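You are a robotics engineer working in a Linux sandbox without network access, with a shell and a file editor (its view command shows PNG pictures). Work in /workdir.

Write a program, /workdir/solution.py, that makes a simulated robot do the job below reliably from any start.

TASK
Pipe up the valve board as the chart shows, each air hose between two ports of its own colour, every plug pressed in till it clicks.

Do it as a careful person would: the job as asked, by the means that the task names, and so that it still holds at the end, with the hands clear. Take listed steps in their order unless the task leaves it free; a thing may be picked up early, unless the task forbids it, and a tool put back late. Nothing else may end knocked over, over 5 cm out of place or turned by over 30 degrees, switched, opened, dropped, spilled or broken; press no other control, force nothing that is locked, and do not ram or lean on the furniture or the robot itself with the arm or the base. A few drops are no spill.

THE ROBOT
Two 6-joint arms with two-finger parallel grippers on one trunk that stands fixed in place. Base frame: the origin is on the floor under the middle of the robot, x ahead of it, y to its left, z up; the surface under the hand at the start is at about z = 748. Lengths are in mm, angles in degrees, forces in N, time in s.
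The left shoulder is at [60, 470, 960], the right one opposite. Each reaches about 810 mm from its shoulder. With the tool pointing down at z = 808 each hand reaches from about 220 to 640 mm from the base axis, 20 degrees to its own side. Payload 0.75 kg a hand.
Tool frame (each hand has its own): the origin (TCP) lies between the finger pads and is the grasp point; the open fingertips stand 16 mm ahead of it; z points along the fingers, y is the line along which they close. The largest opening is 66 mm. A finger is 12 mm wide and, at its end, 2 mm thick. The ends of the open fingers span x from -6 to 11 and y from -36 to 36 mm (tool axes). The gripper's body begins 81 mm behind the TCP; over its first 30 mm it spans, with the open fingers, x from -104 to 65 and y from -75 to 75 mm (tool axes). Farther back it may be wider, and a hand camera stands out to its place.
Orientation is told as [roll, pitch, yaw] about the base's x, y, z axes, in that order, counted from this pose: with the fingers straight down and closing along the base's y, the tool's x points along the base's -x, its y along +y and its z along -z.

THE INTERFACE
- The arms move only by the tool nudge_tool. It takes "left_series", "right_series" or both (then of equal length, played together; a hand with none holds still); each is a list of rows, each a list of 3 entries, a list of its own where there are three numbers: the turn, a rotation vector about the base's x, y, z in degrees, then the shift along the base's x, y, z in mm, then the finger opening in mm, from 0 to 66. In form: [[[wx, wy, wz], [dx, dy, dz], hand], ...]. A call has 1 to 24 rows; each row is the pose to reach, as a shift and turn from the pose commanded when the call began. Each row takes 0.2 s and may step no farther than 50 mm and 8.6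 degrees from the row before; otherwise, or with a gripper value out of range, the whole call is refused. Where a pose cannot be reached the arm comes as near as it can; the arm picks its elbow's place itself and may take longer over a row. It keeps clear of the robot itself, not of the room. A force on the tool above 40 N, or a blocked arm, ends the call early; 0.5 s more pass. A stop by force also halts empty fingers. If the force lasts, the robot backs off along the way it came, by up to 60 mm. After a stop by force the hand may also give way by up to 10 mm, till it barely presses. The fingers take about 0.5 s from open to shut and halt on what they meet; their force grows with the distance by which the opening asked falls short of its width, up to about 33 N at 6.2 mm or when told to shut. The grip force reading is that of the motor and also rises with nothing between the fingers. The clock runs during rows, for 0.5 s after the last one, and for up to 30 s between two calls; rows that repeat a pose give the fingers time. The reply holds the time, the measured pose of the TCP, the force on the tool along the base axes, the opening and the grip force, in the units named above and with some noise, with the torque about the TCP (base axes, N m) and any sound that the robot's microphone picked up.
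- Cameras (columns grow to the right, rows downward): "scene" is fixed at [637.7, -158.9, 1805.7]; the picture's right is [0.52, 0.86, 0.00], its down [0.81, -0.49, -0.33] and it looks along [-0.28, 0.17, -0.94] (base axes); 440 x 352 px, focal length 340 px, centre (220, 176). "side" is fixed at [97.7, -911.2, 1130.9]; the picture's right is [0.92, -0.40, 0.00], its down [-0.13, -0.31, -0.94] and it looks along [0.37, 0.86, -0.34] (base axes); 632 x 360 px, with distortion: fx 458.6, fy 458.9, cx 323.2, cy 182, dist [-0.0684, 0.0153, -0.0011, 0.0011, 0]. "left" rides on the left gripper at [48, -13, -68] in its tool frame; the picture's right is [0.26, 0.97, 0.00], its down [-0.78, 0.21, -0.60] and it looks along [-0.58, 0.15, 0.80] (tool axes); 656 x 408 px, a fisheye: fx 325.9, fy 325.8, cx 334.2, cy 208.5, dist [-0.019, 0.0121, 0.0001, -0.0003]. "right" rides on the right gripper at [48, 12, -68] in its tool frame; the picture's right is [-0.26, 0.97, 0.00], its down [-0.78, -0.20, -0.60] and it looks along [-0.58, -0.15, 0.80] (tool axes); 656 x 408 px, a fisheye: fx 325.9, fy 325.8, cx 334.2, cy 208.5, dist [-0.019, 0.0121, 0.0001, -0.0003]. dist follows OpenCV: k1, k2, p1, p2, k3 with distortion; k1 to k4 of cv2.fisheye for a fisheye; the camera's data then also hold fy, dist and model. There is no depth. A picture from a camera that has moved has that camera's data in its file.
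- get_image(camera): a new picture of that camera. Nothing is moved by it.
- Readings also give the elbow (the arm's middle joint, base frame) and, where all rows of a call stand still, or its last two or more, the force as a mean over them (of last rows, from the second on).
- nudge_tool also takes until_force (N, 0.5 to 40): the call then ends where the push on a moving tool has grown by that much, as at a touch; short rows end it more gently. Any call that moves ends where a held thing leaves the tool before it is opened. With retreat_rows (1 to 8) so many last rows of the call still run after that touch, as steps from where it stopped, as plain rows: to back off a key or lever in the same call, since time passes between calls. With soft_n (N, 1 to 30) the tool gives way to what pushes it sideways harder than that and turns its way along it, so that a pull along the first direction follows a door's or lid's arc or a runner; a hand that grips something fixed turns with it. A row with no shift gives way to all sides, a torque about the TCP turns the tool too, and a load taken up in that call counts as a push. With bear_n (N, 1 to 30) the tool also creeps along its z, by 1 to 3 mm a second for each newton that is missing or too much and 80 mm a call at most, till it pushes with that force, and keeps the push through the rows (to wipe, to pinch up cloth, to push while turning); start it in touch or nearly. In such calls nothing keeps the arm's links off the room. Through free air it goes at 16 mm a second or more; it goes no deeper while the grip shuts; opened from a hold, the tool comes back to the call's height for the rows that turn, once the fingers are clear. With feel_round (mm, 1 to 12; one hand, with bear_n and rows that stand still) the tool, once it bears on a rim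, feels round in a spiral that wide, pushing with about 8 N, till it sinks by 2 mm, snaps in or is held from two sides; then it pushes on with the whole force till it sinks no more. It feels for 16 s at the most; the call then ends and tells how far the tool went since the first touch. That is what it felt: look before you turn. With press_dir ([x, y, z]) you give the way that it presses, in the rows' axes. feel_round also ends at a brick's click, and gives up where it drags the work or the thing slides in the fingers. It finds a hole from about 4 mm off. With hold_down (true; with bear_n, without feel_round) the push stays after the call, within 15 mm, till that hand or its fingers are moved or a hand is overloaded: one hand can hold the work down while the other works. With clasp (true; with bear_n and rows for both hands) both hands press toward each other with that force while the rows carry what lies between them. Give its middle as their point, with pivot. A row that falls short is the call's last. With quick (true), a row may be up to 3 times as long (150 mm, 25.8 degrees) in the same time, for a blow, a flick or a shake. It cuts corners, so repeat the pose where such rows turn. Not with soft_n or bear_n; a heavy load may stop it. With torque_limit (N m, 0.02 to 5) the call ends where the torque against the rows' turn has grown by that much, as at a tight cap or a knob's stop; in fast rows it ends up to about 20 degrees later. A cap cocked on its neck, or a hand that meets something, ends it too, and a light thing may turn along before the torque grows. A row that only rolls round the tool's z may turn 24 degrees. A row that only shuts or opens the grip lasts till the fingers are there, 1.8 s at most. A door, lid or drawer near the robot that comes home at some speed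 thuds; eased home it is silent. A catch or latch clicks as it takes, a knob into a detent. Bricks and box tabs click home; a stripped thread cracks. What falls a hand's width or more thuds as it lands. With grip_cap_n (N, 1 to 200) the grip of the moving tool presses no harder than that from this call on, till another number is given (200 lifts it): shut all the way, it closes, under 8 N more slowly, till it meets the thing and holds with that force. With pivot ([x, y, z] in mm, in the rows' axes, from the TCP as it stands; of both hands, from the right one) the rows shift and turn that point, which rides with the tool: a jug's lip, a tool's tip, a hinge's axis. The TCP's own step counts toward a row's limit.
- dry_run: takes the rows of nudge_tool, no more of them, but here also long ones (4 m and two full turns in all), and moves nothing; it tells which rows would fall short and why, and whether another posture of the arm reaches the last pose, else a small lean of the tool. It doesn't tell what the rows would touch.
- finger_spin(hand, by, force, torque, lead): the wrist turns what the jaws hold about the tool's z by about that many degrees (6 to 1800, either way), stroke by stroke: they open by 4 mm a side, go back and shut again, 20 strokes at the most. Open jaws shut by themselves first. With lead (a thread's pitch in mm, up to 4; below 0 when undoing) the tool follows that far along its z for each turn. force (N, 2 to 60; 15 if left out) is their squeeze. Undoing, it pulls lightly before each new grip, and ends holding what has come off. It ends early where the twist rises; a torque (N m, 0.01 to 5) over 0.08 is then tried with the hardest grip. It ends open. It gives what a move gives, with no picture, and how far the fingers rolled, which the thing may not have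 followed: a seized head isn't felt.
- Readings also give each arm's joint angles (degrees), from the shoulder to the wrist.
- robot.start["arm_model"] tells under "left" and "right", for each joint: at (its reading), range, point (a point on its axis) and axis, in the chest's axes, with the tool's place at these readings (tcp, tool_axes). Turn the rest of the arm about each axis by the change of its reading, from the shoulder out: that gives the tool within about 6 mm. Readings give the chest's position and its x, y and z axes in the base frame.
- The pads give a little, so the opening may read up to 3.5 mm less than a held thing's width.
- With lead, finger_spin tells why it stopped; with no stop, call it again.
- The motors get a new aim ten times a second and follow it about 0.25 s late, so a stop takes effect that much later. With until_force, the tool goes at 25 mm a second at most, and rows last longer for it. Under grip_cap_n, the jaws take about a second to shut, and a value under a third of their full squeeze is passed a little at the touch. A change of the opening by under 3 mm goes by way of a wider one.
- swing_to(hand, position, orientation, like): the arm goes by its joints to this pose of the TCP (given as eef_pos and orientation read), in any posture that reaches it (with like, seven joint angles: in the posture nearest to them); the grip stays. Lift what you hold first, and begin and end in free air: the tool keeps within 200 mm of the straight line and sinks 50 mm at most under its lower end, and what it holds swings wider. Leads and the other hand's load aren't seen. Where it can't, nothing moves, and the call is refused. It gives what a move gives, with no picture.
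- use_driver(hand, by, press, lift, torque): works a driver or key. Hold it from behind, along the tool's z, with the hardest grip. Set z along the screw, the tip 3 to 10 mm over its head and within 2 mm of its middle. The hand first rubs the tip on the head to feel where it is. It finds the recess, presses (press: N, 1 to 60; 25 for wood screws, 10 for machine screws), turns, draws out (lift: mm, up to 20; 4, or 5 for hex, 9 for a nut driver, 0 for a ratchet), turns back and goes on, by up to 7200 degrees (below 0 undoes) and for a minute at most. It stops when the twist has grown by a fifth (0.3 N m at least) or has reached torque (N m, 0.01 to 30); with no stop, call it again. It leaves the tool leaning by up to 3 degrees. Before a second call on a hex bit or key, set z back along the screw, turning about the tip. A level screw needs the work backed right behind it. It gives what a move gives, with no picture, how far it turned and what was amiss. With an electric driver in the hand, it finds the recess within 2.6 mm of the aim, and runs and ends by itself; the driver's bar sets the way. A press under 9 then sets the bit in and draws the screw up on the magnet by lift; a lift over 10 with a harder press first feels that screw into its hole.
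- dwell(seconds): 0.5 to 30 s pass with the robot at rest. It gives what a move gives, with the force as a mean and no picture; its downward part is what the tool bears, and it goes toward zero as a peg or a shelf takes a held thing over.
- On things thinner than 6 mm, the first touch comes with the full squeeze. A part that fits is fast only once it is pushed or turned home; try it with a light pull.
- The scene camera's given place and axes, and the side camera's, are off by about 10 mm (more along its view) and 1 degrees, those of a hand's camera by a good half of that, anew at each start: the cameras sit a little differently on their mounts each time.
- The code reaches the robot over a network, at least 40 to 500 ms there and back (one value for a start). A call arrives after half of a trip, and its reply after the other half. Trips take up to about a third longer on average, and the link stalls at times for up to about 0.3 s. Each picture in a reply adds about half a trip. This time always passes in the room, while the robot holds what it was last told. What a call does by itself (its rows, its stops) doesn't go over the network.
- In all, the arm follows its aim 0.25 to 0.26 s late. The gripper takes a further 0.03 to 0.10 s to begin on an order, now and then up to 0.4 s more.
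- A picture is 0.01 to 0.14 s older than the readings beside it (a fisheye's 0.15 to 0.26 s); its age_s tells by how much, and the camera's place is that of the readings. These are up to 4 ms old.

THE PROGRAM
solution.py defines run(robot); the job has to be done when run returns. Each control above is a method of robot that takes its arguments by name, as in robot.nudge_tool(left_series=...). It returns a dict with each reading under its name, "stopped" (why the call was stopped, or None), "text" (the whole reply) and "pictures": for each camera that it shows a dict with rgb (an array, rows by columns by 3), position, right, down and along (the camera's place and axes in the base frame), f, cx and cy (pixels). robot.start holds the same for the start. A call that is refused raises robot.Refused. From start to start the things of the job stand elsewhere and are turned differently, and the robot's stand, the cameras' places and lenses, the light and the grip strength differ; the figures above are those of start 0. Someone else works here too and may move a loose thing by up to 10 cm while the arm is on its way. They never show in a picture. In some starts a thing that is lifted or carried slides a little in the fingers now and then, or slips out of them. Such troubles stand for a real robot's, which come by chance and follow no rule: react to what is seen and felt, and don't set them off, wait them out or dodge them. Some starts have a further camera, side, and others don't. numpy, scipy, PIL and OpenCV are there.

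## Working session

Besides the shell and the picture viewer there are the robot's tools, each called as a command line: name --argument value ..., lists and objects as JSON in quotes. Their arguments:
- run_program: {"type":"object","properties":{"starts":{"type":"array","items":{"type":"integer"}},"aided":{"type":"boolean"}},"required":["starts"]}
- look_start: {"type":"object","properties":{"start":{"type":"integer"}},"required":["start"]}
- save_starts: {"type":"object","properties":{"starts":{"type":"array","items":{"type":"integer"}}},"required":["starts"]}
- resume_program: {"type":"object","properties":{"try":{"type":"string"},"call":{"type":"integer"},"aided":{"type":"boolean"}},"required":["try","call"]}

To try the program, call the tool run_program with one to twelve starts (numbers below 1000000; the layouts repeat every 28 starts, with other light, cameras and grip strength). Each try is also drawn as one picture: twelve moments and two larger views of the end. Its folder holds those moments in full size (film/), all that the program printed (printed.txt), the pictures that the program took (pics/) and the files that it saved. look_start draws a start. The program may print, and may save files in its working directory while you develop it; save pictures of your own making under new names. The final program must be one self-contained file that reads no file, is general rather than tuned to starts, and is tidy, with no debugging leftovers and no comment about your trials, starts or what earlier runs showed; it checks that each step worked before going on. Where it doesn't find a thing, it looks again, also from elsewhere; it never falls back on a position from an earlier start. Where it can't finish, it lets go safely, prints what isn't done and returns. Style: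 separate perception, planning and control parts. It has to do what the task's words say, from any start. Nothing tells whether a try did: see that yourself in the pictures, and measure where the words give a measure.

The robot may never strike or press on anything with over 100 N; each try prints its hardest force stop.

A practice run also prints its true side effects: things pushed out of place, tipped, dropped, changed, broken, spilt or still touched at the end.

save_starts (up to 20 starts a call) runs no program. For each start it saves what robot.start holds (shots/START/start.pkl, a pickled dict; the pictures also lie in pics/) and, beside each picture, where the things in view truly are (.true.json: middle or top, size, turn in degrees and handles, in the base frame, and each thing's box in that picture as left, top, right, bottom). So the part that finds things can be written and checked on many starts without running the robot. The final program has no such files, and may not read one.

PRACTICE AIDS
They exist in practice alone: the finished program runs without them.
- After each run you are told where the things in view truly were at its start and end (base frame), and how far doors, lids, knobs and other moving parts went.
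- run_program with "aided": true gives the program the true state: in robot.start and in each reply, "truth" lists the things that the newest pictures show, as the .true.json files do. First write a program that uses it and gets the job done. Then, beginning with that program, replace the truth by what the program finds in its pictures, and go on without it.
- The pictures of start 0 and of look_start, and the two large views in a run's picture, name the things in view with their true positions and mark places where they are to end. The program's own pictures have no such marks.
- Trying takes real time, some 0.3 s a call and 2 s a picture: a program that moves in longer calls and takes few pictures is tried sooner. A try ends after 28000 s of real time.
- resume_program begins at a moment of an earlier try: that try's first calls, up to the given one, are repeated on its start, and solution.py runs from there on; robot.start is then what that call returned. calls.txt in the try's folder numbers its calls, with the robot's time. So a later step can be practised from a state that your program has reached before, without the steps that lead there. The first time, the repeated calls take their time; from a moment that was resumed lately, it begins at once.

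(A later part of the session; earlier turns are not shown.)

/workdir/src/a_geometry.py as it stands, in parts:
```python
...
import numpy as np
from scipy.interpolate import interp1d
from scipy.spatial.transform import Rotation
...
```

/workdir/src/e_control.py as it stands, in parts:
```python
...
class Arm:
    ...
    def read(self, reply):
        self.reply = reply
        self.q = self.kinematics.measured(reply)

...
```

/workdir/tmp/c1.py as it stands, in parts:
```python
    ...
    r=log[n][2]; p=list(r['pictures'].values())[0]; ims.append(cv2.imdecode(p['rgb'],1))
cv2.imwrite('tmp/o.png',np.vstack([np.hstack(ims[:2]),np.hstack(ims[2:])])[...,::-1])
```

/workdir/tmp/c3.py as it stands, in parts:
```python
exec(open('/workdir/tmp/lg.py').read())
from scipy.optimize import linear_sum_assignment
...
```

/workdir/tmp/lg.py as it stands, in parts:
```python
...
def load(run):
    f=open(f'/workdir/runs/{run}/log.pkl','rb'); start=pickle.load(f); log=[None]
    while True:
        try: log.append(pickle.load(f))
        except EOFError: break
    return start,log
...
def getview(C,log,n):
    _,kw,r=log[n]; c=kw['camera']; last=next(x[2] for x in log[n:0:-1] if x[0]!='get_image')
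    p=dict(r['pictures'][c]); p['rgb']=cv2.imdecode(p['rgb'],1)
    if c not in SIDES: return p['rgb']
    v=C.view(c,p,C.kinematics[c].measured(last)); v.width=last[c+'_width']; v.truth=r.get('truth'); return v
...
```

```bash
cd /workdir; for s in 0 5 8; do grep -h -E "CHECK|TROUBLE" runs/012_start$s/log.txt | cut -c1-200; cat runs/012_start$s/printed.txt | tail -5; done; W=170 tmp/L 012_start1 267 330 'reach miss|TEXT'
```

```text
[134 270s] TROUBLE the left hand lost its hold
[656 1231s] CHECK unseen set()
Trying again: the left hand lost its hold.
All 7 hoses are plugged in as the chart shows.
[620 1052s] CHECK unseen set()
All 7 hoses are plugged in as the chart shows.
[615 1096s] CHECK unseen set()
All 7 hoses are plugged in as the chart shows.
[267 562s] choice 9.1 ('3B', 'CLAMP B') right [603.63 -320.59 747.09]
[267 562s] choice 9.3 ('3B', 'CLAMP B') right [560.48 -333.22 746.64]
[267 562s] choice 10.0 ('3B', 'CLAMP B') right [427.49 -356.58 745.84]
[267 562s] LINK ('3B', 'CLAMP B') ('right', 'right') right [603.63 -320.59 747.09]
[269 568s] sight [604.89 -320.49 746.91] [-0.27 0.96 -0.01] moved [1.25 0.1 -0.17] score 0.73 truth ([-168.4, -38.2, -0.9], 90)
[271 572s] reach miss [2.15 0.94 2.34] [0.25 0.36 1.5]
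[272 573s] at plug [1.69 0.32 11.26] F [-27.3 -1. 4.2] [-19.4 -1.7 4.7]
[273 575s] closed 12.6 33.0
[274 575s] hold [1.92 -0.21 11.14] [55.58 0.05] tip [25.02 -0.2 26.97] score 0.52 w 12.6
[281 596s] hanging [435.59 -125.6 1050.39] [-0.28 -0.03 -0.96] score 0.64 rel [95.93 2.4 -165.57] truth ([34.9, 142.8, -238.7], 0)
[283 600s] sight [433.24 -123.34 1052.07] [-0.26 -0.04 -0.96] moved [-2.78 2.98 1.84] score 0.45 truth ([37.1, 140.7, -240.4], 0)
[284 600s] sight [432.54 -122.69 1052.28] [-0.26 -0.03 -0.97] moved [-0.7 0.65 0.21] score 0.45 truth ([37.8, 140.0, -240.6], 0)
[284 600s] TROUBLE the left hand can't get at the plug
[297 634s] hanging [436.12 -127.45 1050.9] [-0.27 -0.04 -0.96] score 0.57 rel [94.36 3.71 -165.32] truth ([34.3, 144.8, -239.2], 0)
[299 638s] sight [435.25 -128.05 1052.34] [-0.24 -0.05 -0.97] moved [-1.53 0.6 1.68] score 0.47 truth ([34.9, 145.5, -240.6], 0)
[300 638s] sight [434.8 -127.56 1052.5] [-0.25 -0.04 -0.97] moved [-0.46 0.49 0.17] score 0.50 truth ([35.4, 144.9, -240.8], 0)
[300 638s] TROUBLE the left hand can't get at the plug
[309 654s] hanging [438.92 -132.51 1050.25] [-0.26 -0.05 -0.97] score 0.57 rel [98.58 -2.96 -163.13] truth ([145.4, 39.0, -238.6], 2)
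[311 658s] sight [435.5 -127.83 1052.12] [-0.24 -0.05 -0.97] moved [-3.54 4.94 1.98] score 0.51 truth ([34.7, 145.3, -240.4], 0)
[312 658s] sight [435.39 -127.68 1052.24] [-0.24 -0.04 -0.97] moved [-0.1 0.15 0.12] score 0.47 truth ([34.7, 145.1, -240.5], 0)
[312 658s] TROUBLE the left hand can't get at the plug
[325 694s] hanging [438.73 -126.25 1048.4] [-0.31 0.04 -0.95] score 0.63 rel [96.32 1.92 -167.78] truth ([32.0, 142.9, -236.8], 0)
[327 697s] sight [435.82 -123.75 1051.24] [-0.27 -0.03 -0.96] moved [-4.15 4.46 3.02] score 0.52 truth ([34.6, 141.0, -239.6], 0)
[328 697s] sight [436.31 -121.66 1051.48] [-0.28 -0.02 -0.96] moved [0.49 2.09 0.24] score 0.51 truth ([34.2, 138.8, -239.8], 0)
[330 701s] sight [436.2 -122.1 1051.67] [-0.27 -0.03 -0.96] moved [-0.12 -0.44 0.2] score 0.49 truth ([34.2, 139.3, -240.0], 0)
[330 701s] TROUBLE the left hand can't get at the plug
```

```bash
cd /workdir; sed -i 's/^from scipy.interpolate import interp1d/from scipy.interpolate import interp1d\nfrom scipy.optimize import linear_sum_assignment/' src/a_geometry.py; W=190 tmp/L 012_start13 296 372 'reach miss|TEXT|push|try'; ls runs/012_start13/state | sort -n | tr '\n' ' '
```

```text
[296 550s] choice 8.8 ('3B', 'CLAMP B') right [283.09 -468.41 747.16]
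[296 550s] choice 8.8 ('3B', 'CLAMP B') right [539.34 -347.46 750.58]
[296 550s] choice 8.9 ('3B', 'CLAMP B') right [494.87 -355.04 748.49]
[296 550s] LINK ('3B', 'CLAMP B') ('right', 'right') right [283.09 -468.41 747.16]
[298 557s] sight [283.41 -468.1 748.39] [-0.16 0.99 -0.03] moved [0.31 0.31 1.23] score 0.73 truth ([4.1, 5.2, -2.1], 90)
[300 560s] reach miss [1.61 -0.95 -1.72] [1.41 -0.82 -0.37]
[301 562s] at plug [-0.09 1.15 11.24] F [-6.1 2.3 5.7] [-4.4 3.1 5.8]
[302 564s] closed 12.6 32.4
[303 564s] hold [0.22 -0.56 12.93] [55.87 -2.98] tip [23.38 -1.38 28.63] score 0.47 w 12.6
[310 583s] hanging [356.1 -26.19 1033.45] [-0.44 0.42 -0.8] score 0.33 rel [14.88 102.71 -183.28] truth ([4.8, -3.6, -2.3], 13)
[312 588s] sight [357.5 -29.56 1034.32] [-0.21 -0.12 -0.97] moved [0.79 -3.64 -2.46] score 0.74 truth ([1.4, 4.7, -1.6], 13)
[313 588s] sight [357.51 -29.63 1034.26] [-0.22 -0.12 -0.97] moved [0.01 -0.07 -0.06] score 0.77 truth ([1.4, 4.7, -1.5], 13)
[313 588s] grasp -12.165621797685173 1.5284441484251121 toward -8.557308089385595
[315 591s] sight [358.83 -30.14 1034.15] [-0.2 -0.17 -0.96] moved [1.32 -0.52 -0.11] score 0.74 truth ([-0.1, 5.7, -1.5], 13)
[317 594s] reach miss [2.69 0.07 -0.97] [0.41 1.11 -0.53]
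[318 596s] closed 3.7 32.7
[319 602s] SEAT right 3B [90, 80, 100, 70]
[319 602s] goal right [-0. -143. 90.] az 91 el 34 q [6. 37. 87. 66. 67. -115.]
[319 602s] goal left [-2. 63. 180.] az -90 el 35 q [36. 58. 27. 46. 65. -63.]
[322 611s] hold [0.9 -0.1 11.61] [58.54 -1.7] tip [24.78 -0.53 26.22] score 0.25 w 12.6
[322 611s] hover 3B 90 ports ['3B', 'CLAMP B', 'SHUTTLE A'] local [0.98 -0.25 -0.89] q [6.15 41.34 87.65 68.47 64.73 -119.61]
[324 614s] reach miss [-0.66 -1. -0.93] [-0.22 0.01 -0.07]
[325 616s] try -1.7 0.0 tip [0.1 0.09 -0.85]
[326 617s] push 4 tip [0.09 0.1 -3.66] F [-2.3, 1.4, 7.6] w 12.6 ['snap']
[327 618s] push 7 tip [0.09 0.05 -6.39] F [6.7, 1.2, 9.9] w 12.6 ['snap']
[328 619s] push 11 tip [0.04 0.24 -8.1] F [4.3, 1.4, 13.9] w 12.6 ['snap']
[329 620s] TEXT ['heard: snap']
[329 620s] push 14 tip [-0.21 -0.6 -12.04] F [5.2, 3.6, 14.9] w 12.6 ['snap']
[330 621s] push 16 tip [-0.01 -0.98 -12.32] F [2.2, 0.9, 20.5] w 12.6 ['snap']
[331 622s] push 4 tip [-0.11 0.13 -12.14] F [-8.7, 0.0, 11.1] w 12.6 ['snap']
[335 630s] offer [-170. -36. 180.] az -100 el 35 q [53. 46. 50. 48. 52. -68.]
[338 636s] grasp 79.16767403149395 4.110616979465815 toward 79.80889515755122
[340 641s] sight [374.67 -141.4 915.17] [0.02 -0.04 -1.] moved [3.86 -6.45 8.06] score 0.02 truth ([13.2, 36.8, 11.8], 50)
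[340 641s] TROUBLE the yellow plug isn't where it was
[346 650s] offer [-170. -36. 180.] az -100 el 35 q [53. 46. 50. 48. 52. -68.]
[349 655s] grasp 75.06293575665691 4.421307340830596 toward 79.80889515755122
[351 659s] sight [380.92 -120.42 925.69] [0.5 0.59 -0.63] moved [19.55 19.96 12.58] score 0.56 truth ([2.6, 10.1, -1.0], 50)
[351 659s] TROUBLE the right arm can't go straight there
[357 668s] offer [-170. -36. 180.] az -100 el 35 q [53. 46. 50. 48. 52. -68.]
[360 673s] grasp 81.49593568122867 4.150742084076914 toward 79.80889515755122
[362 678s] sight [368.29 -147.38 916.7] [-0.05 -0. -1.] moved [6.63 -4.98 3.55] score 0.00 truth ([20.2, 41.4, 12.3], 51)
[362 678s] TROUBLE the yellow plug isn't where it was
[368 686s] offer [-170. -36. 180.] az -100 el 35 q [53. 46. 50. 48. 52. -68.]
[371 691s] grasp 81.42216598492463 4.142473575522416 toward 79.80889515755122
36.pkl 62.pkl 85.pkl 102.pkl 132.pkl 152.pkl 173.pkl 196.pkl 215.pkl 235.pkl 249.pkl 271.pkl 289.pkl 307.pkl 319.pkl 335.pkl 346.pkl 357.pkl 368.pkl 379.pkl 390.pkl 401.pkl 412.pkl 423.pkl 434.pkl 454.pkl 456.pkl 458.pkl 460.pkl 
```

```bash
cd /workdir; cat > tmp/pv.py <<'E'
exec(open('/workdir/tmp/lg.py').read())
run=sys.argv[1]; start,log=load(run); ims=[]
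for n in map(int,sys.argv[2:]):
    while log[n][0]!='get_image': n+=1
    p=list(log[n][2]['pictures'].values())[0]; im=cv2.imdecode(p['rgb'],1)[...,::-1].copy()
    s=408/im.shape[0]; im=cv2.resize(im,None,fx=s,fy=s); o=np.zeros((408,656,3),np.uint8); w=min(656,im.shape[1]); x0=(im.shape[1]-w)//2; o[:,:w]=im[:,x0:x0+w]
    cv2.putText(o,'%d %s'%(n,log[n][1]['camera']),(5,20),0,0.6,(0,0,255),2); ims.append(o)
if len(ims)%2: ims.append(ims[0]*0)
cv2.imwrite('tmp/o.png',np.vstack([np.hstack(ims[i:i+2]) for i in range(0,len(ims),2)]))
E
python3 tmp/pv.py 012_start13 337 338 340 351
```

```text
(no output)
```

View /workdir/tmp/o.png

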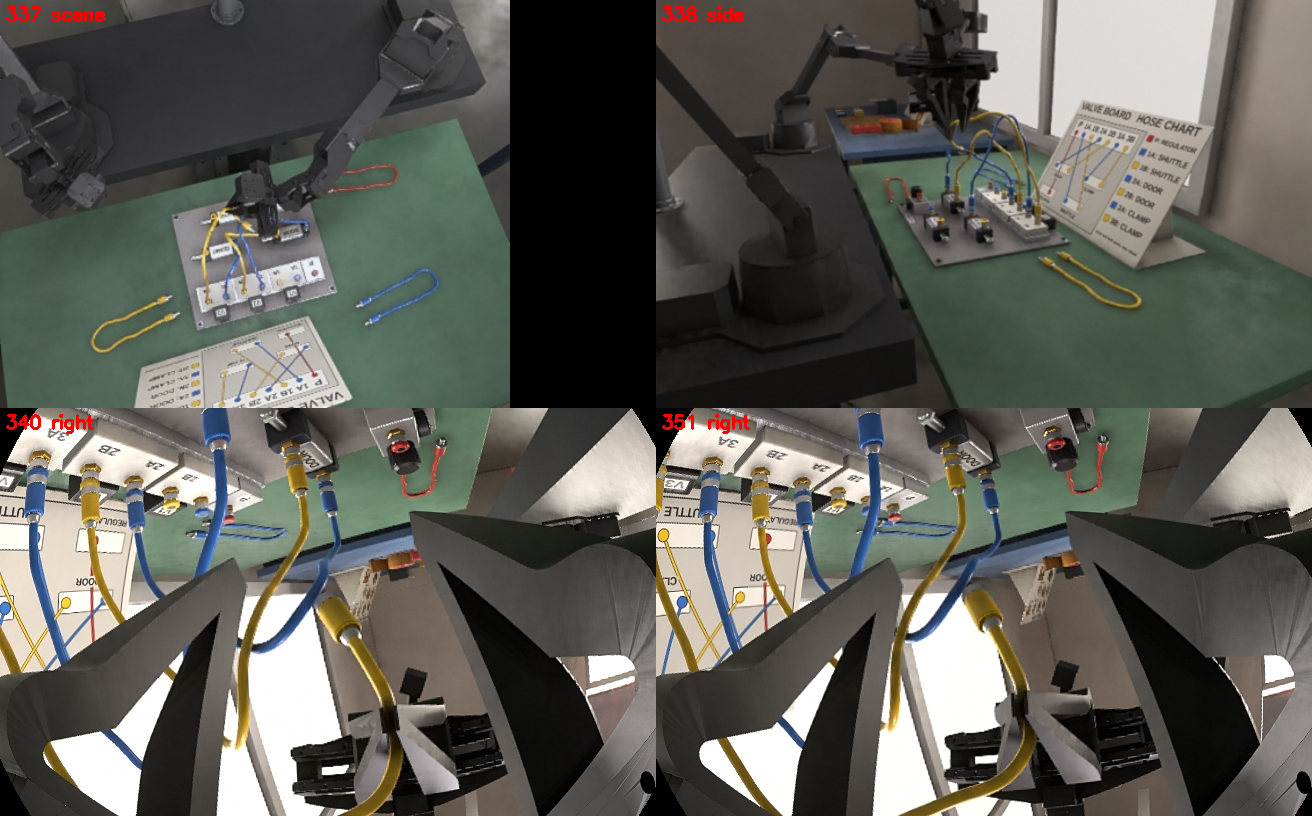

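```bash
cd /workdir; sed -n 1,48p src/c_plugs.py; W=150 tmp/L 012_start14 162 286 'reach miss|sight|choice' | cut -c1-150 | awk 'NR<=75'
```

```text
# ======================================================================================
# Perception: plugs and hoses
# ======================================================================================

# Places along a plug's axis, from the middle of its coloured barrel toward its tip.
TIP_END, COLLAR_END, BARREL_END, FERRULE_END = 28.0, 16.0, 10.0, -15.5
BARREL_RADIUS, TIP_RADIUS, HOSE_RADIUS = 7.0, 3.0, 3.0
HOSE_LENGTH = 390.0
SEATED_DEPTH = TIP_END - COLLAR_END
PLUG_STAND = COLLAR_END - FERRULE_END  # how far a seated plug stands over its port
BLENDS = {"red": (1, -0.5, -0.5), "yellow": (0.5, 0.5, -1), "blue": (-0.5, -0.5, 1), "grey": (0.5, 0.1, 0.4)}

# Spots on and beside a plug: group, place along the axis, place across it, the plug's radius there.
PLUG_SPOTS = np.array(
    [(0, s, t, 7) for s in (-7, -2.5, 2.5, 7) for t in (-5, -2, 2, 5)]
    + [(1, s, t, 0) for s in (-7, 0, 7) for t in (-9.5, 9.5)]
    + [(2, 13, t, 7) for t in (-4, 0, 4)] + [(2, s, 0, 3) for s in (20, 25)]
    + [(3, -13, t, 4) for t in (-1.5, 1.5)]
    + [(4, s, 0, 3) for s in (-19, -23, -27)]
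    + [(5, s, t, 0) for s in (-19, -25) for t in (-6, 6)], float)


class Plug:
    """A plug's estimated pose: its barrel's middle, the direction of its tip, and their covariance."""

    def __init__(self, colour, centre, axis, cov=None, score=0.0):
        self.colour, self.centre, self.axis, self.score = colour, np.array(centre, float), unit(axis), score
        self.cov = np.zeros((6, 6)) if cov is None else cov
        self.room, self.uncovered = 7.0, True  # the free width beside a lying plug, and whether its hose is free

    @property
    def tip(self):
        return self.centre + TIP_END * self.axis

    def blurred(self, mm, degrees):
        spread = np.r_[np.broadcast_to(mm, 3), np.radians(np.broadcast_to(degrees, 3))]
        return Plug(self.colour, self.centre, self.axis, self.cov + np.diag(spread ** 2), self.score)

    def moved(self, p, R):
        """This plug, given in a frame that has this place and these axes, in the outer frame."""
        both = np.kron(np.eye(2), R)
        return Plug(self.colour, p + R @ self.centre, R @ self.axis, both @ self.cov @ both.T, self.score)

    def within(self, p, R):
        return self.moved(-R.T @ p, R.T)

[162 352s] SEAT left DOOR B [-10, 0, 10, -20]
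[162 352s] goal left [-125. 68. 91.] az -10 el 33 q [67. 35. 92. -78. 45. 110.]
[166 362s] hold [1.55 0.08 11.68] [59.66 -2.45] tip [25.71 -0.53 25.82] score 0.37 w 12.7
[166 362s] hover DOOR B -10 ports ['P', '3A', '3B', 'DOOR B', 'CLAMP A'] local [0.43 -0.09 0.07] q [67.47 39.27 92.19 -83.24 44.18 117.08]
[168 366s] reach miss [-0.12 0.73 -1.09] [-0.12 0.6 -0.79]
[169 367s] try -1.7 0.0 tip [0.08 -1.01 0.06]
[170 368s] push 4 tip [-0.56 -0.16 -2.26] F [3.8, -6.5, 5.9] w 12.7 ['snap']
[171 370s] push 7 tip [-0.61 0.06 -3.17] F [3.1, -0.6, 8.4] w 12.7 ['snap']
[172 371s] push 10 tip [-1.15 0.17 -5.99] F [3.5, -5.1, 10.8] w 12.7 ['snap']
[173 372s] push 11 tip [-0.96 -0.1 -6.42] F [1.1, -2.6, 15.0] w 12.7 ['snap']
[174 373s] push 14 tip [-1.46 0.04 -6.5] F [0.8, -5.5, 18.2] w 12.7 ['snap']
[175 375s] push 17 tip [-1.9 0.14 -6.49] F [-0.9, 4.5, 21.5] w 12.7 ['snap']
[176 376s] push 17 tip [-4.85 0.6 -6.5] F [-6.7, 9.9, 24.8] w 12.7 ['snap']
[177 377s] push 17 tip [-2.2 -3.05 -6.65] F [3.2, -11.7, 21.1] w 12.7 ['snap']
[178 378s] push 17 tip [-1.19 2.97 -6.68] F [-3.0, 11.2, 24.2] w 12.7 ['snap']
[179 380s] push 17 tip [1.22 -0.61 -6.75] F [5.6, -9.3, 20.9] w 12.7 ['snap']
[180 381s] push 21 tip [-2.63 0.22 -6.79] F [-1.8, 0.6, 25.7] w 12.7 ['snap']
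[181 382s] push 21 tip [-5.82 1.02 -7.24] F [-7.2, 10.2, 28.6] w 12.7 ['snap']
[182 383s] push 21 tip [-2.43 -3.5 -7.63] F [4.1, -13.1, 24.1] w 12.7 ['snap']
[183 384s] push 21 tip [-0.96 4.34 -7.5] F [-3.4, 11.9, 27.9] w 12.7 ['snap']
[184 386s] push 25 tip [-1.59 0.37 -7.71] F [2.9, -9.9, 29.2] w 12.7 ['snap']
[185 387s] push 4 tip [0.29 -0.1 -7.46] F [-6.4, 10.6, 12.3] w 12.7 ['snap']
[186 389s] TROUBLE the plug didn't click into DOOR B
[188 389s] SEAT left DOOR B [-10, 0, 10, -20]
[188 389s] goal left [-124. 67. 90.] az 1 el 30 q [70. 40. 84. -74. 57. 111.]
[191 394s] hold [0.98 -0.08 10.93] [61.33 -1.9] tip [25.55 -0.52 24.36] score 0.32 w 12.7
[191 394s] hover DOOR B 0 ports ['P', '1B', '3A', '3B', 'DOOR B'] local [0.31 -0.04 0.2] q [69.66 44.38 84.24 -78.09 55.58 117.17]
[193 398s] reach miss [0.26 0.5 -1.91] [-0.28 0.51 -1.59]
[194 400s] try -1.7 0.0 tip [0. -0.34 -0.4]
[195 401s] push 4 tip [-0.4 -0.32 -2.9] F [4.0, -7.7, 6.2] w 12.7 ['snap']
[196 402s] push 7 tip [-0.41 -0.15 -5.68] F [3.8, -5.7, 8.2] w 12.7 ['snap']
[197 403s] push 11 tip [-0.22 -0.23 -6.49] F [2.1, -6.5, 14.7] w 12.7 ['snap']
[198 404s] push 14 tip [-0.71 -0.12 -6.67] F [1.4, -4.1, 18.3] w 12.7 ['snap']
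[199 406s] push 17 tip [-1.2 -0.25 -6.67] F [1.4, -3.8, 21.5] w 12.7 ['snap']
[200 407s] push 17 tip [-4.11 -0.23 -6.75] F [-4.7, 4.0, 23.4] w 12.7 ['snap']
[201 408s] push 17 tip [-1.07 -3.13 -6.83] F [5.7, -18.4, 18.9] w 12.7 ['snap']
[202 410s] push 17 tip [-1.1 2.74 -6.89] F [-2.9, 12.7, 24.3] w 12.7 ['snap']
[203 411s] push 17 tip [1.9 -0.25 -6.89] F [4.5, -8.2, 20.2] w 12.7 ['snap']
[204 412s] push 21 tip [-2.06 -0.16 -6.86] F [-0.6, -0.3, 26.0] w 12.7 ['snap']
[205 413s] push 21 tip [-6.09 -0.18 -7.08] F [-3.8, 3.1, 27.9] w 12.7 ['snap']
[206 414s] push 21 tip [-1.81 -3.99 -7.38] F [6.3, -20.7, 22.5] w 12.6 ['snap']
[207 416s] push 21 tip [-1.8 3.99 -7.33] F [-4.3, 12.4, 27.6] w 12.6 ['snap']
[208 417s] push 25 tip [-1.47 -0.07 -7.62] F [3.0, -15.3, 28.4] w 12.6 ['snap']
[209 418s] push 4 tip [0.41 -0.1 -7.28] F [0.8, -2.1, 10.5] w 12.6 ['snap']
[210 420s] TROUBLE the plug didn't click into DOOR B
[212 420s] offer [-88. 45. 220.] az -95 el 29 q [38. 32. 72. 62. 55. -87.]
[216 432s] grasp 68.08012517047119 1.6512445086611265 toward 67.14830088540927
[218 437s] sight [447.5 -10.66 1014.67] [-0.06 -0.07 -1.] moved [2.49 1.74 -0.2] score 0.50 truth ([-2.0, -2.7, 0.3], 3)
[220 441s] reach miss [-0.81 1.89 -0.15] [-1.44 1.28 0.02]
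[221 443s] closed 5.2 33.0
[227 453s] offer [-217. 16. 150.] az 15 el 35 q [76. 19. 104. -70. 51. 106.]
[230 460s] grasp -132.16469442166502 4.473238300890592 toward -130.05240487230904
[232 466s] sight [307.69 -23.4 886.19] [-0.21 0.26 -0.94] moved [-10.56 9.45 4.16] score 0.75 truth ([-3.8, -3.0, -0.7], 20)
[233 469s] reach miss [-0.92 -0.98 -0.27] [-0.92 -0.98 -0.27]
[235 470s] sight [312.83 -25.82 884.69] [-0.12 0.22 -0.97] moved [5.13 -2.42 -1.5] score 0.68 truth ([-2.7, -2.2, -2.0], 12)
[236 472s] reach miss [-0.44 -1.08 -0.14] [-0.44 -1.08 -0.14]
[238 473s] sight [312.09 -22.79 885.53] [-0.16 0.25 -0.96] moved [-0.74 3.03 0.84] score 0.63 truth ([-2.7, -1.4, -0.9], 17)
[239 475s] closed 12.3 33.3
[240 475s] hold [4.45 0.04 7.75] [55.8 0.87] tip [27.6 0.28 23.49] score 0.47 w 12.3
[246 486s] SEAT left DOOR B [-10, 0, 10, -20]
[246 486s] goal left [-119. 68. 91.] az -10 el 34 q [66. 35. 91. -77. 44. 108.]
[250 500s] hold [4.44 0.29 8.31] [64.9 -4.42] tip [29.78 -0.62 20.19] score 0.47 w 10.8
[250 500s] hover DOOR B -10 ports ['P', '3A', '3B', 'DOOR B', 'CLAMP A'] local [0.39 -0.04 0.29] q [66.51 39.24 91.59 -82.26 42.95 116.1]
[251 503s] TROUBLE the plug has turned in the left hand
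[253 503s] SEAT left DOOR B [-10, 0, 10, -130]
[253 503s] goal left [-121. 66. 90.] az 1 el 25 q [70. 41. 84. -81. 59. 116.]
[256 509s] hold [5.21 -0.53 5.85] [66.13 -1.81] tip [30.81 -0.89 17.18] score 0.24 w 10.8
[256 509s] hover DOOR B 0 ports ['P', '1B', '3A', '3B', 'DOOR B'] local [0.2 0.06 0.06] q [70.25 46.14 84.03 -83.83 58.3 121.36]
[258 512s] reach miss [0.76 1.08 -2.22] [-0.41 0.56 -2.17]
[259 514s] try -1.7 0.0 tip [0.32 0.2 0.4]
[260 515s] push 4 tip [0.59 0.24 0.19] F [1.2, -6.6, 9.1] w 10.8 ['snap']
[261 517s] push 7 tip [0.54 0.3 0.09] F [2.9, -4.8, 9.8] w 10.8 ['snap']
[264 520s] reach miss [0.54 1.29 -2.82] [0.19 0.67 -0.98]
[265 522s] try -3.7 0.0 tip [-0.48 -0.82 -0.81]
[266 523s] push 4 tip [-0.65 -0.58 -3.45] F [2.2, -8.6, 6.2] w 10.8 ['snap']
```

```bash
cd /workdir; W=150 tmp/L 012_start14 266 276 'reach miss|sight|choice' | cut -c1-120; W=150 tmp/L 012_start14 625 760 'reach miss|sight|choice|goal|try ' | cut -c1-130 | awk 'NR<=70'; cat tmp/hv.py; python3 tmp/hv.py 012_start14 166 191 256 629 
```

```text
[266 523s] push 4 tip [-0.65 -0.58 -3.45] F [2.2, -8.6, 6.2] w 10.8 ['snap']
[267 524s] push 7 tip [-0.42 -0.69 -6.03] F [0.4, 2.1, 11.3] w 10.8 ['snap']
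[268 526s] push 11 tip [-0.46 -0.71 -7.28] F [0.5, -0.5, 15.2] w 10.8 ['snap']
[269 527s] TEXT ['heard: snap']
[269 527s] push 14 tip [-0.9 -0.62 -10.41] F [3.4, 2.3, 15.3] w 10.8 ['snap']
[270 528s] push 16 tip [-1.15 -0.66 -11.76] F [0.2, 2.6, 20.3] w 10.8 ['snap']
[271 529s] push 4 tip [-0.22 -0.75 -11.77] F [1.5, -4.8, 8.1] w 10.8 ['snap']
[625 1238s] SEAT right REGULATOR [50, 80, 120, 130]
[625 1238s] goal right [-201. 103. 91.] az 49 el 36 q [67. 30. 99. -96. 15. 105.]
[629 1248s] hold [2.85 -0.2 10.51] [53.12 -1.75] tip [25.24 -0.72 27.31] score 0.16 w 12.7
[629 1248s] hover REGULATOR 50 ports [] local [0.07 0.63 0.21] q [66.57 34.25 99.51 -116.72 17.37 126.29]
[631 1253s] reach miss [-10.59 1.4 -10.37] [-11.64 3.14 -6.58]
[632 1256s] try -1.7 0.0 tip [13.2 -2.86 8.86]
[633 1258s] TROUBLE the plug didn't click into REGULATOR
[635 1258s] SEAT right REGULATOR [30, 40, 80, 120]
[635 1258s] goal right [-203. 101. 92.] az 41 el 37 q [70. 30. 96. -81. 24. 100.]
[638 1264s] hold [-0.73 -0.59 13.87] [55.47 -1.68] tip [22.33 -1.05 29.74] score 0.20 w 12.7
[638 1264s] hover REGULATOR 40 ports ['REGULATOR'] local [-0.12 0.2 0.47] q [69.89 35.17 97.3 -94.1 24.29 113.69]
[640 1268s] reach miss [-6.88 2.42 -4.28] [-6.26 2.33 -2.4]
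[641 1270s] try -1.7 0.0 tip [7.28 -1.7 3.78]
[642 1271s] push 4 tip [7.45 -4.94 1.03] F [6.9, 4.1, 4.7] w 12.6 ['snap']
[643 1273s] push 7 tip [8.21 -7.24 -3.06] F [8.9, 5.2, 8.3] w 12.6 ['snap']
[644 1274s] push 10 tip [4.49 -10.27 -16.81] F [3.2, 1.0, 7.9] w 12.7 ['snap']
[645 1275s] push 11 tip [5.15 -7.19 -17.69] F [-1.3, -11.1, 19.6] w 12.7 ['snap']
[646 1276s] push 4 tip [4.96 -6.36 -17.48] F [-3.4, -16.3, 17.6] w 12.7 ['snap']
[647 1279s] TROUBLE the plug didn't click into REGULATOR
[649 1279s] offer [-89. 44. 220.] az 95 el 35 q [37. 31. 70. 55. 59. -80.]
[653 1294s] grasp -72.65721084646927 2.0201988560284447 toward -68.59121753218689
[655 1299s] sight [449.02 -1.41 1007.44] [0.09 0.21 -0.97] moved [3.25 -7.61 0.71] score 0.19 truth ([-4.9, -4.5, -1.7], 2)
[655 1299s] TROUBLE the red plug isn't where it was
[661 1308s] SEAT right REGULATOR [30, 20, 40, 50]
[661 1308s] goal right [-206. 96. 90.] az 51 el 35 q [67. 28. 102. -110. 15. 120.]
[665 1319s] hold [5.21 -0.27 6.56] [57.78 0.19] tip [28.9 -0.22 21.49] score 0.50 w 12.7
[665 1319s] hover REGULATOR 50 ports ['REGULATOR'] local [0.09 0.5 0.37] q [67.14 33.93 102.76 -128.76 18.12 140.12]
[667 1323s] reach miss [-0.29 1.95 2.09] [1.18 0.6 2.36]
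[668 1324s] try -1.7 0.0 tip [-0.65 1.03 0.88]
[669 1326s] push 4 tip [-0.86 -0.83 -1.29] F [3.3, 6.3, 8.4] w 12.7 ['snap']
[670 1327s] push 7 tip [-0.97 -1.15 -2.36] F [4.5, 7.9, 11.2] w 12.7 ['snap']
[671 1328s] push 10 tip [-1.56 -2.36 -4.] F [0.7, 2.8, 15.9] w 12.7 ['snap']
[674 1332s] reach miss [0.85 -0.39 0.58] [-0.89 0.36 -1.99]
[675 1334s] try -3.7 0.0 tip [0.91 0.26 1.07]
[676 1335s] push 4 tip [-0.44 -1.35 -1.25] F [1.3, 8.8, 8.2] w 12.7 ['snap']
[677 1336s] push 7 tip [-1.12 -1.94 -2.74] F [2.7, 3.7, 12.6] w 12.7 ['snap']
[678 1337s] push 10 tip [-1.24 -2.24 -4.16] F [-1.3, -1.4, 15.1] w 12.7 ['snap']
[679 1338s] push 11 tip [-1.23 -2.21 -4.33] F [0.6, 0.7, 19.9] w 12.6 ['snap']
[680 1340s] push 14 tip [-1.65 -2.54 -4.83] F [2.5, 4.7, 20.9] w 12.6 ['snap']
[681 1341s] push 17 tip [-2.07 -2.93 -5.42] F [-1.4, 1.1, 22.7] w 12.6 ['snap']
[682 1342s] push 17 tip [-3.85 -5.01 -5.82] F [-7.6, -12.0, 26.8] w 12.6 ['snap']
[683 1344s] push 17 tip [0.24 -4.74 -5.87] F [1.4, -3.2, 24.8] w 12.6 ['snap']
[684 1345s] push 17 tip [-4.19 -0.79 -5.95] F [0.2, 5.3, 24.0] w 12.6 ['snap']
[685 1346s] push 17 tip [-0. -0.62 -5.95] F [7.2, 10.3, 21.1] w 12.6 ['snap']
[686 1347s] push 21 tip [-2.68 -3.9 -5.95] F [0.5, 0.6, 27.8] w 12.6 ['snap']
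[687 1348s] push 21 tip [-4.87 -6.27 -6.21] F [-6.6, -15.5, 30.4] w 12.6 ['snap']
[688 1350s] push 21 tip [0.37 -6.07 -6.55] F [1.4, -4.8, 28.9] w 12.6 ['snap']
[689 1351s] push 21 tip [-5.43 -0.78 -6.62] F [0.1, 6.2, 28.4] w 12.6 ['snap']
[690 1352s] push 25 tip [-2.69 -3.73 -6.94] F [2.6, 0.7, 32.5] w 12.3 ['snap']
[691 1353s] push 4 tip [-0.77 -1.33 -6.97] F [-3.5, -8.4, 14.7] w 12.2 ['snap']
[692 1356s] TROUBLE the plug didn't click into REGULATOR
[694 1356s] SEAT right REGULATOR [80, 120]
[694 1356s] goal right [-199. 103. 91.] az 80 el 32 q [55. 31. 100. 103. 22. -119.]
[698 1369s] hold [3.67 -0.25 8.77] [54.71 -0.45] tip [26.53 -0.38 24.94] score 0.33 w 12.2
[698 1369s] hover REGULATOR 80 ports ['REGULATOR'] local [0.2 0.47 0.36] q [55.42 36.21 99.91 116.69 23.89 -132.89]
[700 1372s] reach miss [-0.01 -0.14 1.34] [0.83 0.17 0.96]
[701 1374s] try -1.7 0.0 tip [0.24 0.09 -1.7]
[702 1375s] push 4 tip [-0.14 0.16 -3.89] F [3.1, 5.1, 6.0] w 11.9 ['snap']
[703 1376s] push 7 tip [-0.45 -1.49 -6.64] F [-1.4, -2.1, 12.3] w 11.8 ['snap']
[704 1378s] push 11 tip [-0.09 -0.67 -7.34] F [3.1, 4.3, 13.8] w 11.1 ['snap']
[705 1379s] push 14 tip [-0.44 -1.4 -7.76] F [1.0, 1.7, 15.8] w 11.0 ['snap']
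[706 1380s] push 17 tip [-0.74 -2.21 -7.94] F [-2.3, 1.1, 18.9] w 11.0 ['snap']
[707 1381s] push 17 tip [-1.08 -4.98 -8.15] F [-4.0, -7.6, 23.4] w 11.0 ['snap']
[708 1382s] push 17 tip [2.5 -2.78 -8.57] F [3.6, 4.2, 21.5] w 11.0 ['snap']
[709 1384s] push 17 tip [-3.55 -1.88 -8.63] F [-5.1, -1.0, 22.0] w 11.0 ['snap']
[710 1385s] push 17 tip [-0.02 0.7 -8.74] F [6.8, 13.4, 19.0] w 11.0 ['snap']
[711 1386s] push 21 tip [-0.73 -3.31 -8.89] F [1.0, 2.0, 23.4] w 11.0 ['snap']
[712 1388s] push 21 tip [-1.14 -7. -9.35] F [-8.5, -14.3, 30.4] w 11.0 ['snap']
[713 1389s] push 21 tip [3.59 -3.4 -9.96] F [7.4, 7.4, 22.3] w 11.0 ['snap']
[714 1390s] push 21 tip [-4.57 -2.27 -10.14] F [-3.0, 5.4, 21.2] w 11.0 ['snap']
exec(open('/workdir/tmp/lg.py').read())
import re
num=lambda s:[float(x) for x in re.findall(r'-?\d+\.?\d*(?:e-?\d+)?',s)]
def hoverpic(run,n,crop=True):
    start,log=load(run); C=cal(run,start,n); v=getview(C,log,n); L=[l for l in open(f'/workdir/runs/{run}/log.txt') if l.startswith(f'[{n} ')]
    h=[num(l.split('hold')[1]) for l in L if ' hold ' in l]; plugs=[]
    if h: h=h[0]; plugs=[Plug('blue',h[:3],[np.tan(np.radians(h[3])),np.tan(np.radians(h[4])),1],score=h[8]).moved(*v.tool)]
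    im=draw(v,plugs,mask=False)
    for name in PORTS:
        x=v.project(C.port(name))
        if v.shows(x): cv2.circle(im,tuple(np.round(x*8).astype(int)),12,(0,255,0),-1,cv2.LINE_AA,3)
    cv2.putText(im,f'{run[4:]} {n}',(170,290 if crop else 400),0,0.5,(0,255,0),1)
    return im[:300,160:520] if crop else im
if __name__=='__main__':
    a=sys.argv[1:]; cv2.imwrite('/workdir/tmp/o.png',mont([hoverpic(r,int(n)) for r,n in zip(a[::2],a[1::2])],3,1.15))Traceback (most recent call last):
  File "/workdir/tmp/hv.py", line 15, in <module>
    a=sys.argv[1:]; cv2.imwrite('/workdir/tmp/o.png',mont([hoverpic(r,int(n)) for r,n in zip(a[::2],a[1::2])],3,1.15))
                                                           ~~~~~~~~^^^^^^^^^^
  File "/workdir/tmp/hv.py", line 5, in hoverpic
    start,log=load(run); C=cal(run,start,n); v=getview(C,log,n); L=[l for l in open(f'/workdir/runs/{run}/log.txt') if l.startswith(f'[{n} ')]
              ~~~~^^^^^
  File "<string>", line 3, in load
FileNotFoundError: [Errno 2] No such file or directory: '/workdir/runs/191/log.pkl'
```

View /workdir/tmp/o.png

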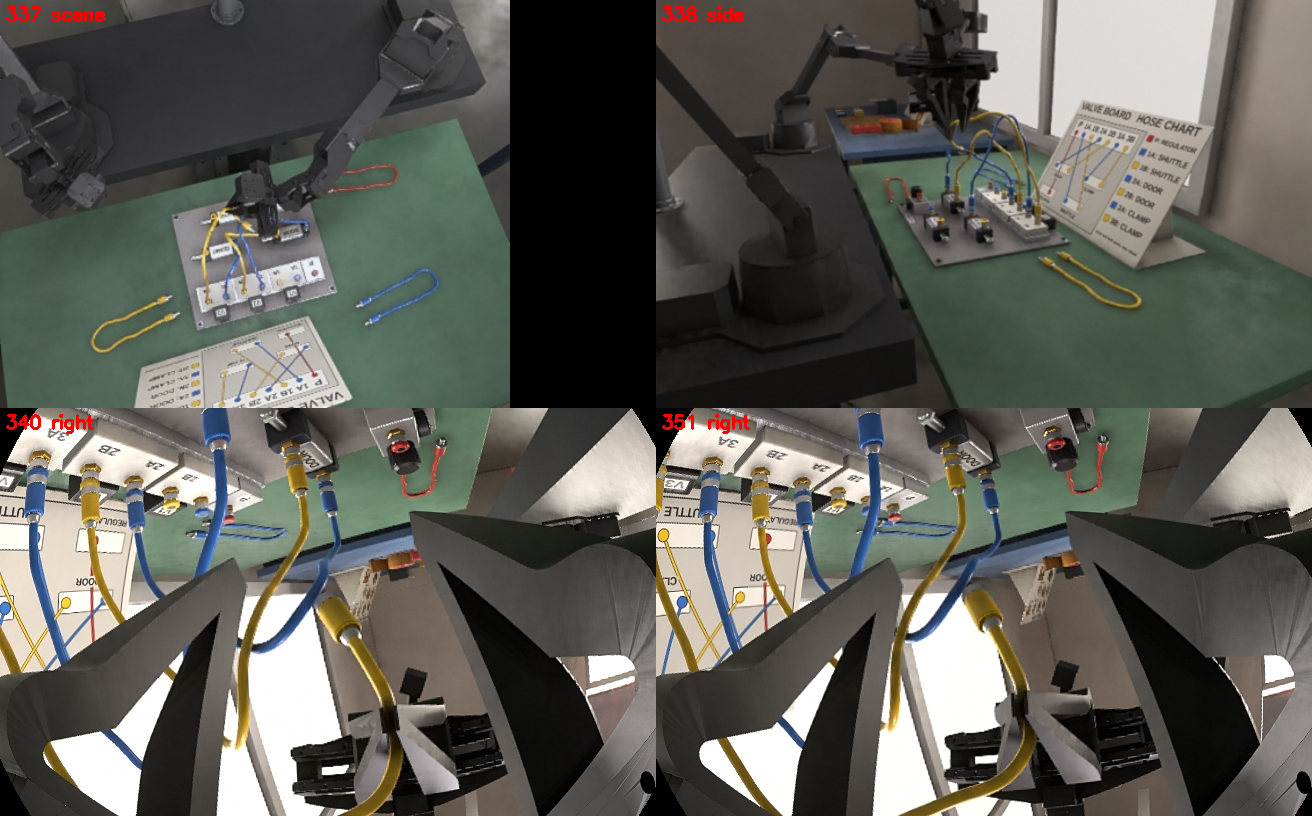

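```bash
cd /workdir; r=012_start14; python3 tmp/hv.py $r 166 $r 191 $r 256 $r 629 $r 665 $r 698
```

```text
(no output)
```

View /workdir/tmp/o.png

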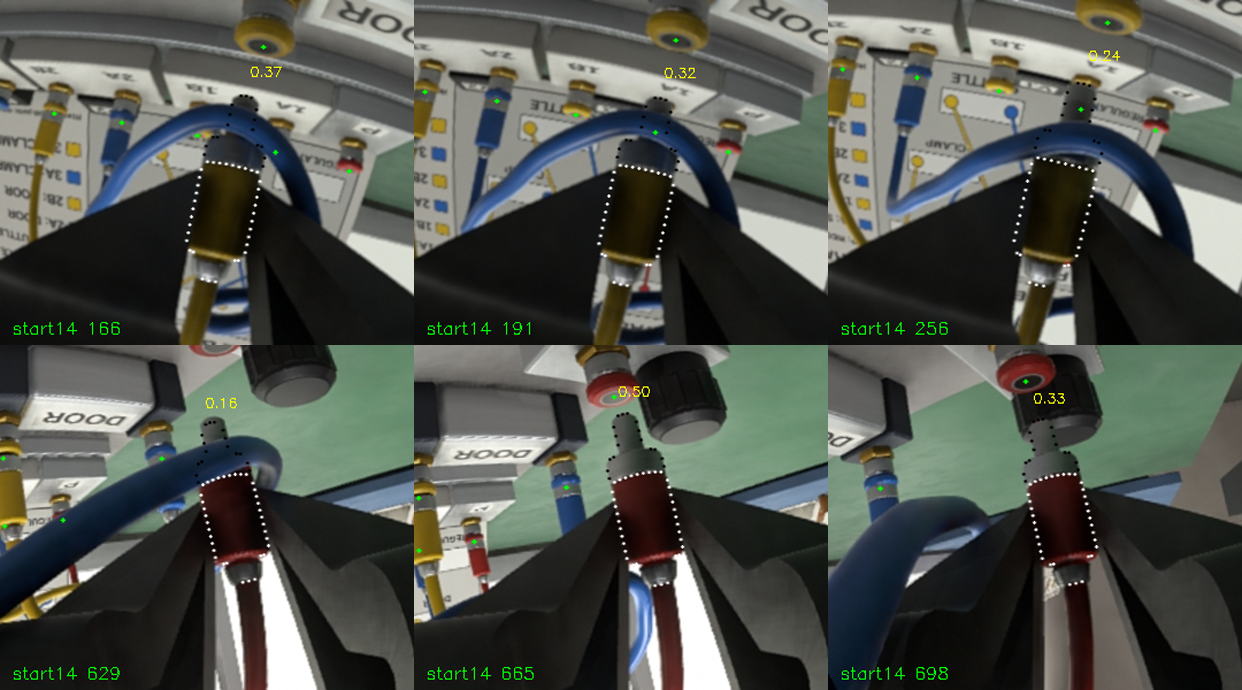

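```bash
cd /workdir; cat > tmp/hv2.py <<'E'
exec(open('/workdir/tmp/lg.py').read())
import re
# montage of all hover pictures at the given ports
pre=sys.argv[1]; want=sys.argv[2].split(','); ims=[]
for run in sorted(glob.glob(f'runs/{pre}*')):
    run=os.path.basename(run); start,log=load(run); txt=open(f'runs/{run}/log.txt').read()
    seen=set()
    for n,port in re.findall(r'\[(\d+) \d+s\]\s+hover (\w+(?: [AB])?) ',txt):
        if port in want and (port not in seen or len(sys.argv)>3):
            seen.add(port); p=list(log[int(n)][2]['pictures'].values())[0]; im=cv2.imdecode(p['rgb'],1)[:300,130:530,::-1].copy(); im=cv2.resize(im,None,fx=0.46,fy=0.46,interpolation=cv2.INTER_AREA)
            cv2.putText(im,f'{run[9:]} {n} {port}',(2,132),0,0.4,(0,255,0),1); ims.append((want.index(port),im))
ims=[i for _,i in sorted(ims,key=lambda x:x[0])]
while len(ims)%8: ims.append(ims[0]*0)
cv2.imwrite('tmp/o.png',np.vstack([np.hstack(ims[i:i+8]) for i in range(0,len(ims),8)]))
E
python3 tmp/hv2.py 012 "DOOR B,CLAMP A,CLAMP B,SHUTTLE B,SHUTTLE A,REGULATOR,1B,1A"
```

```text
(no output)
```

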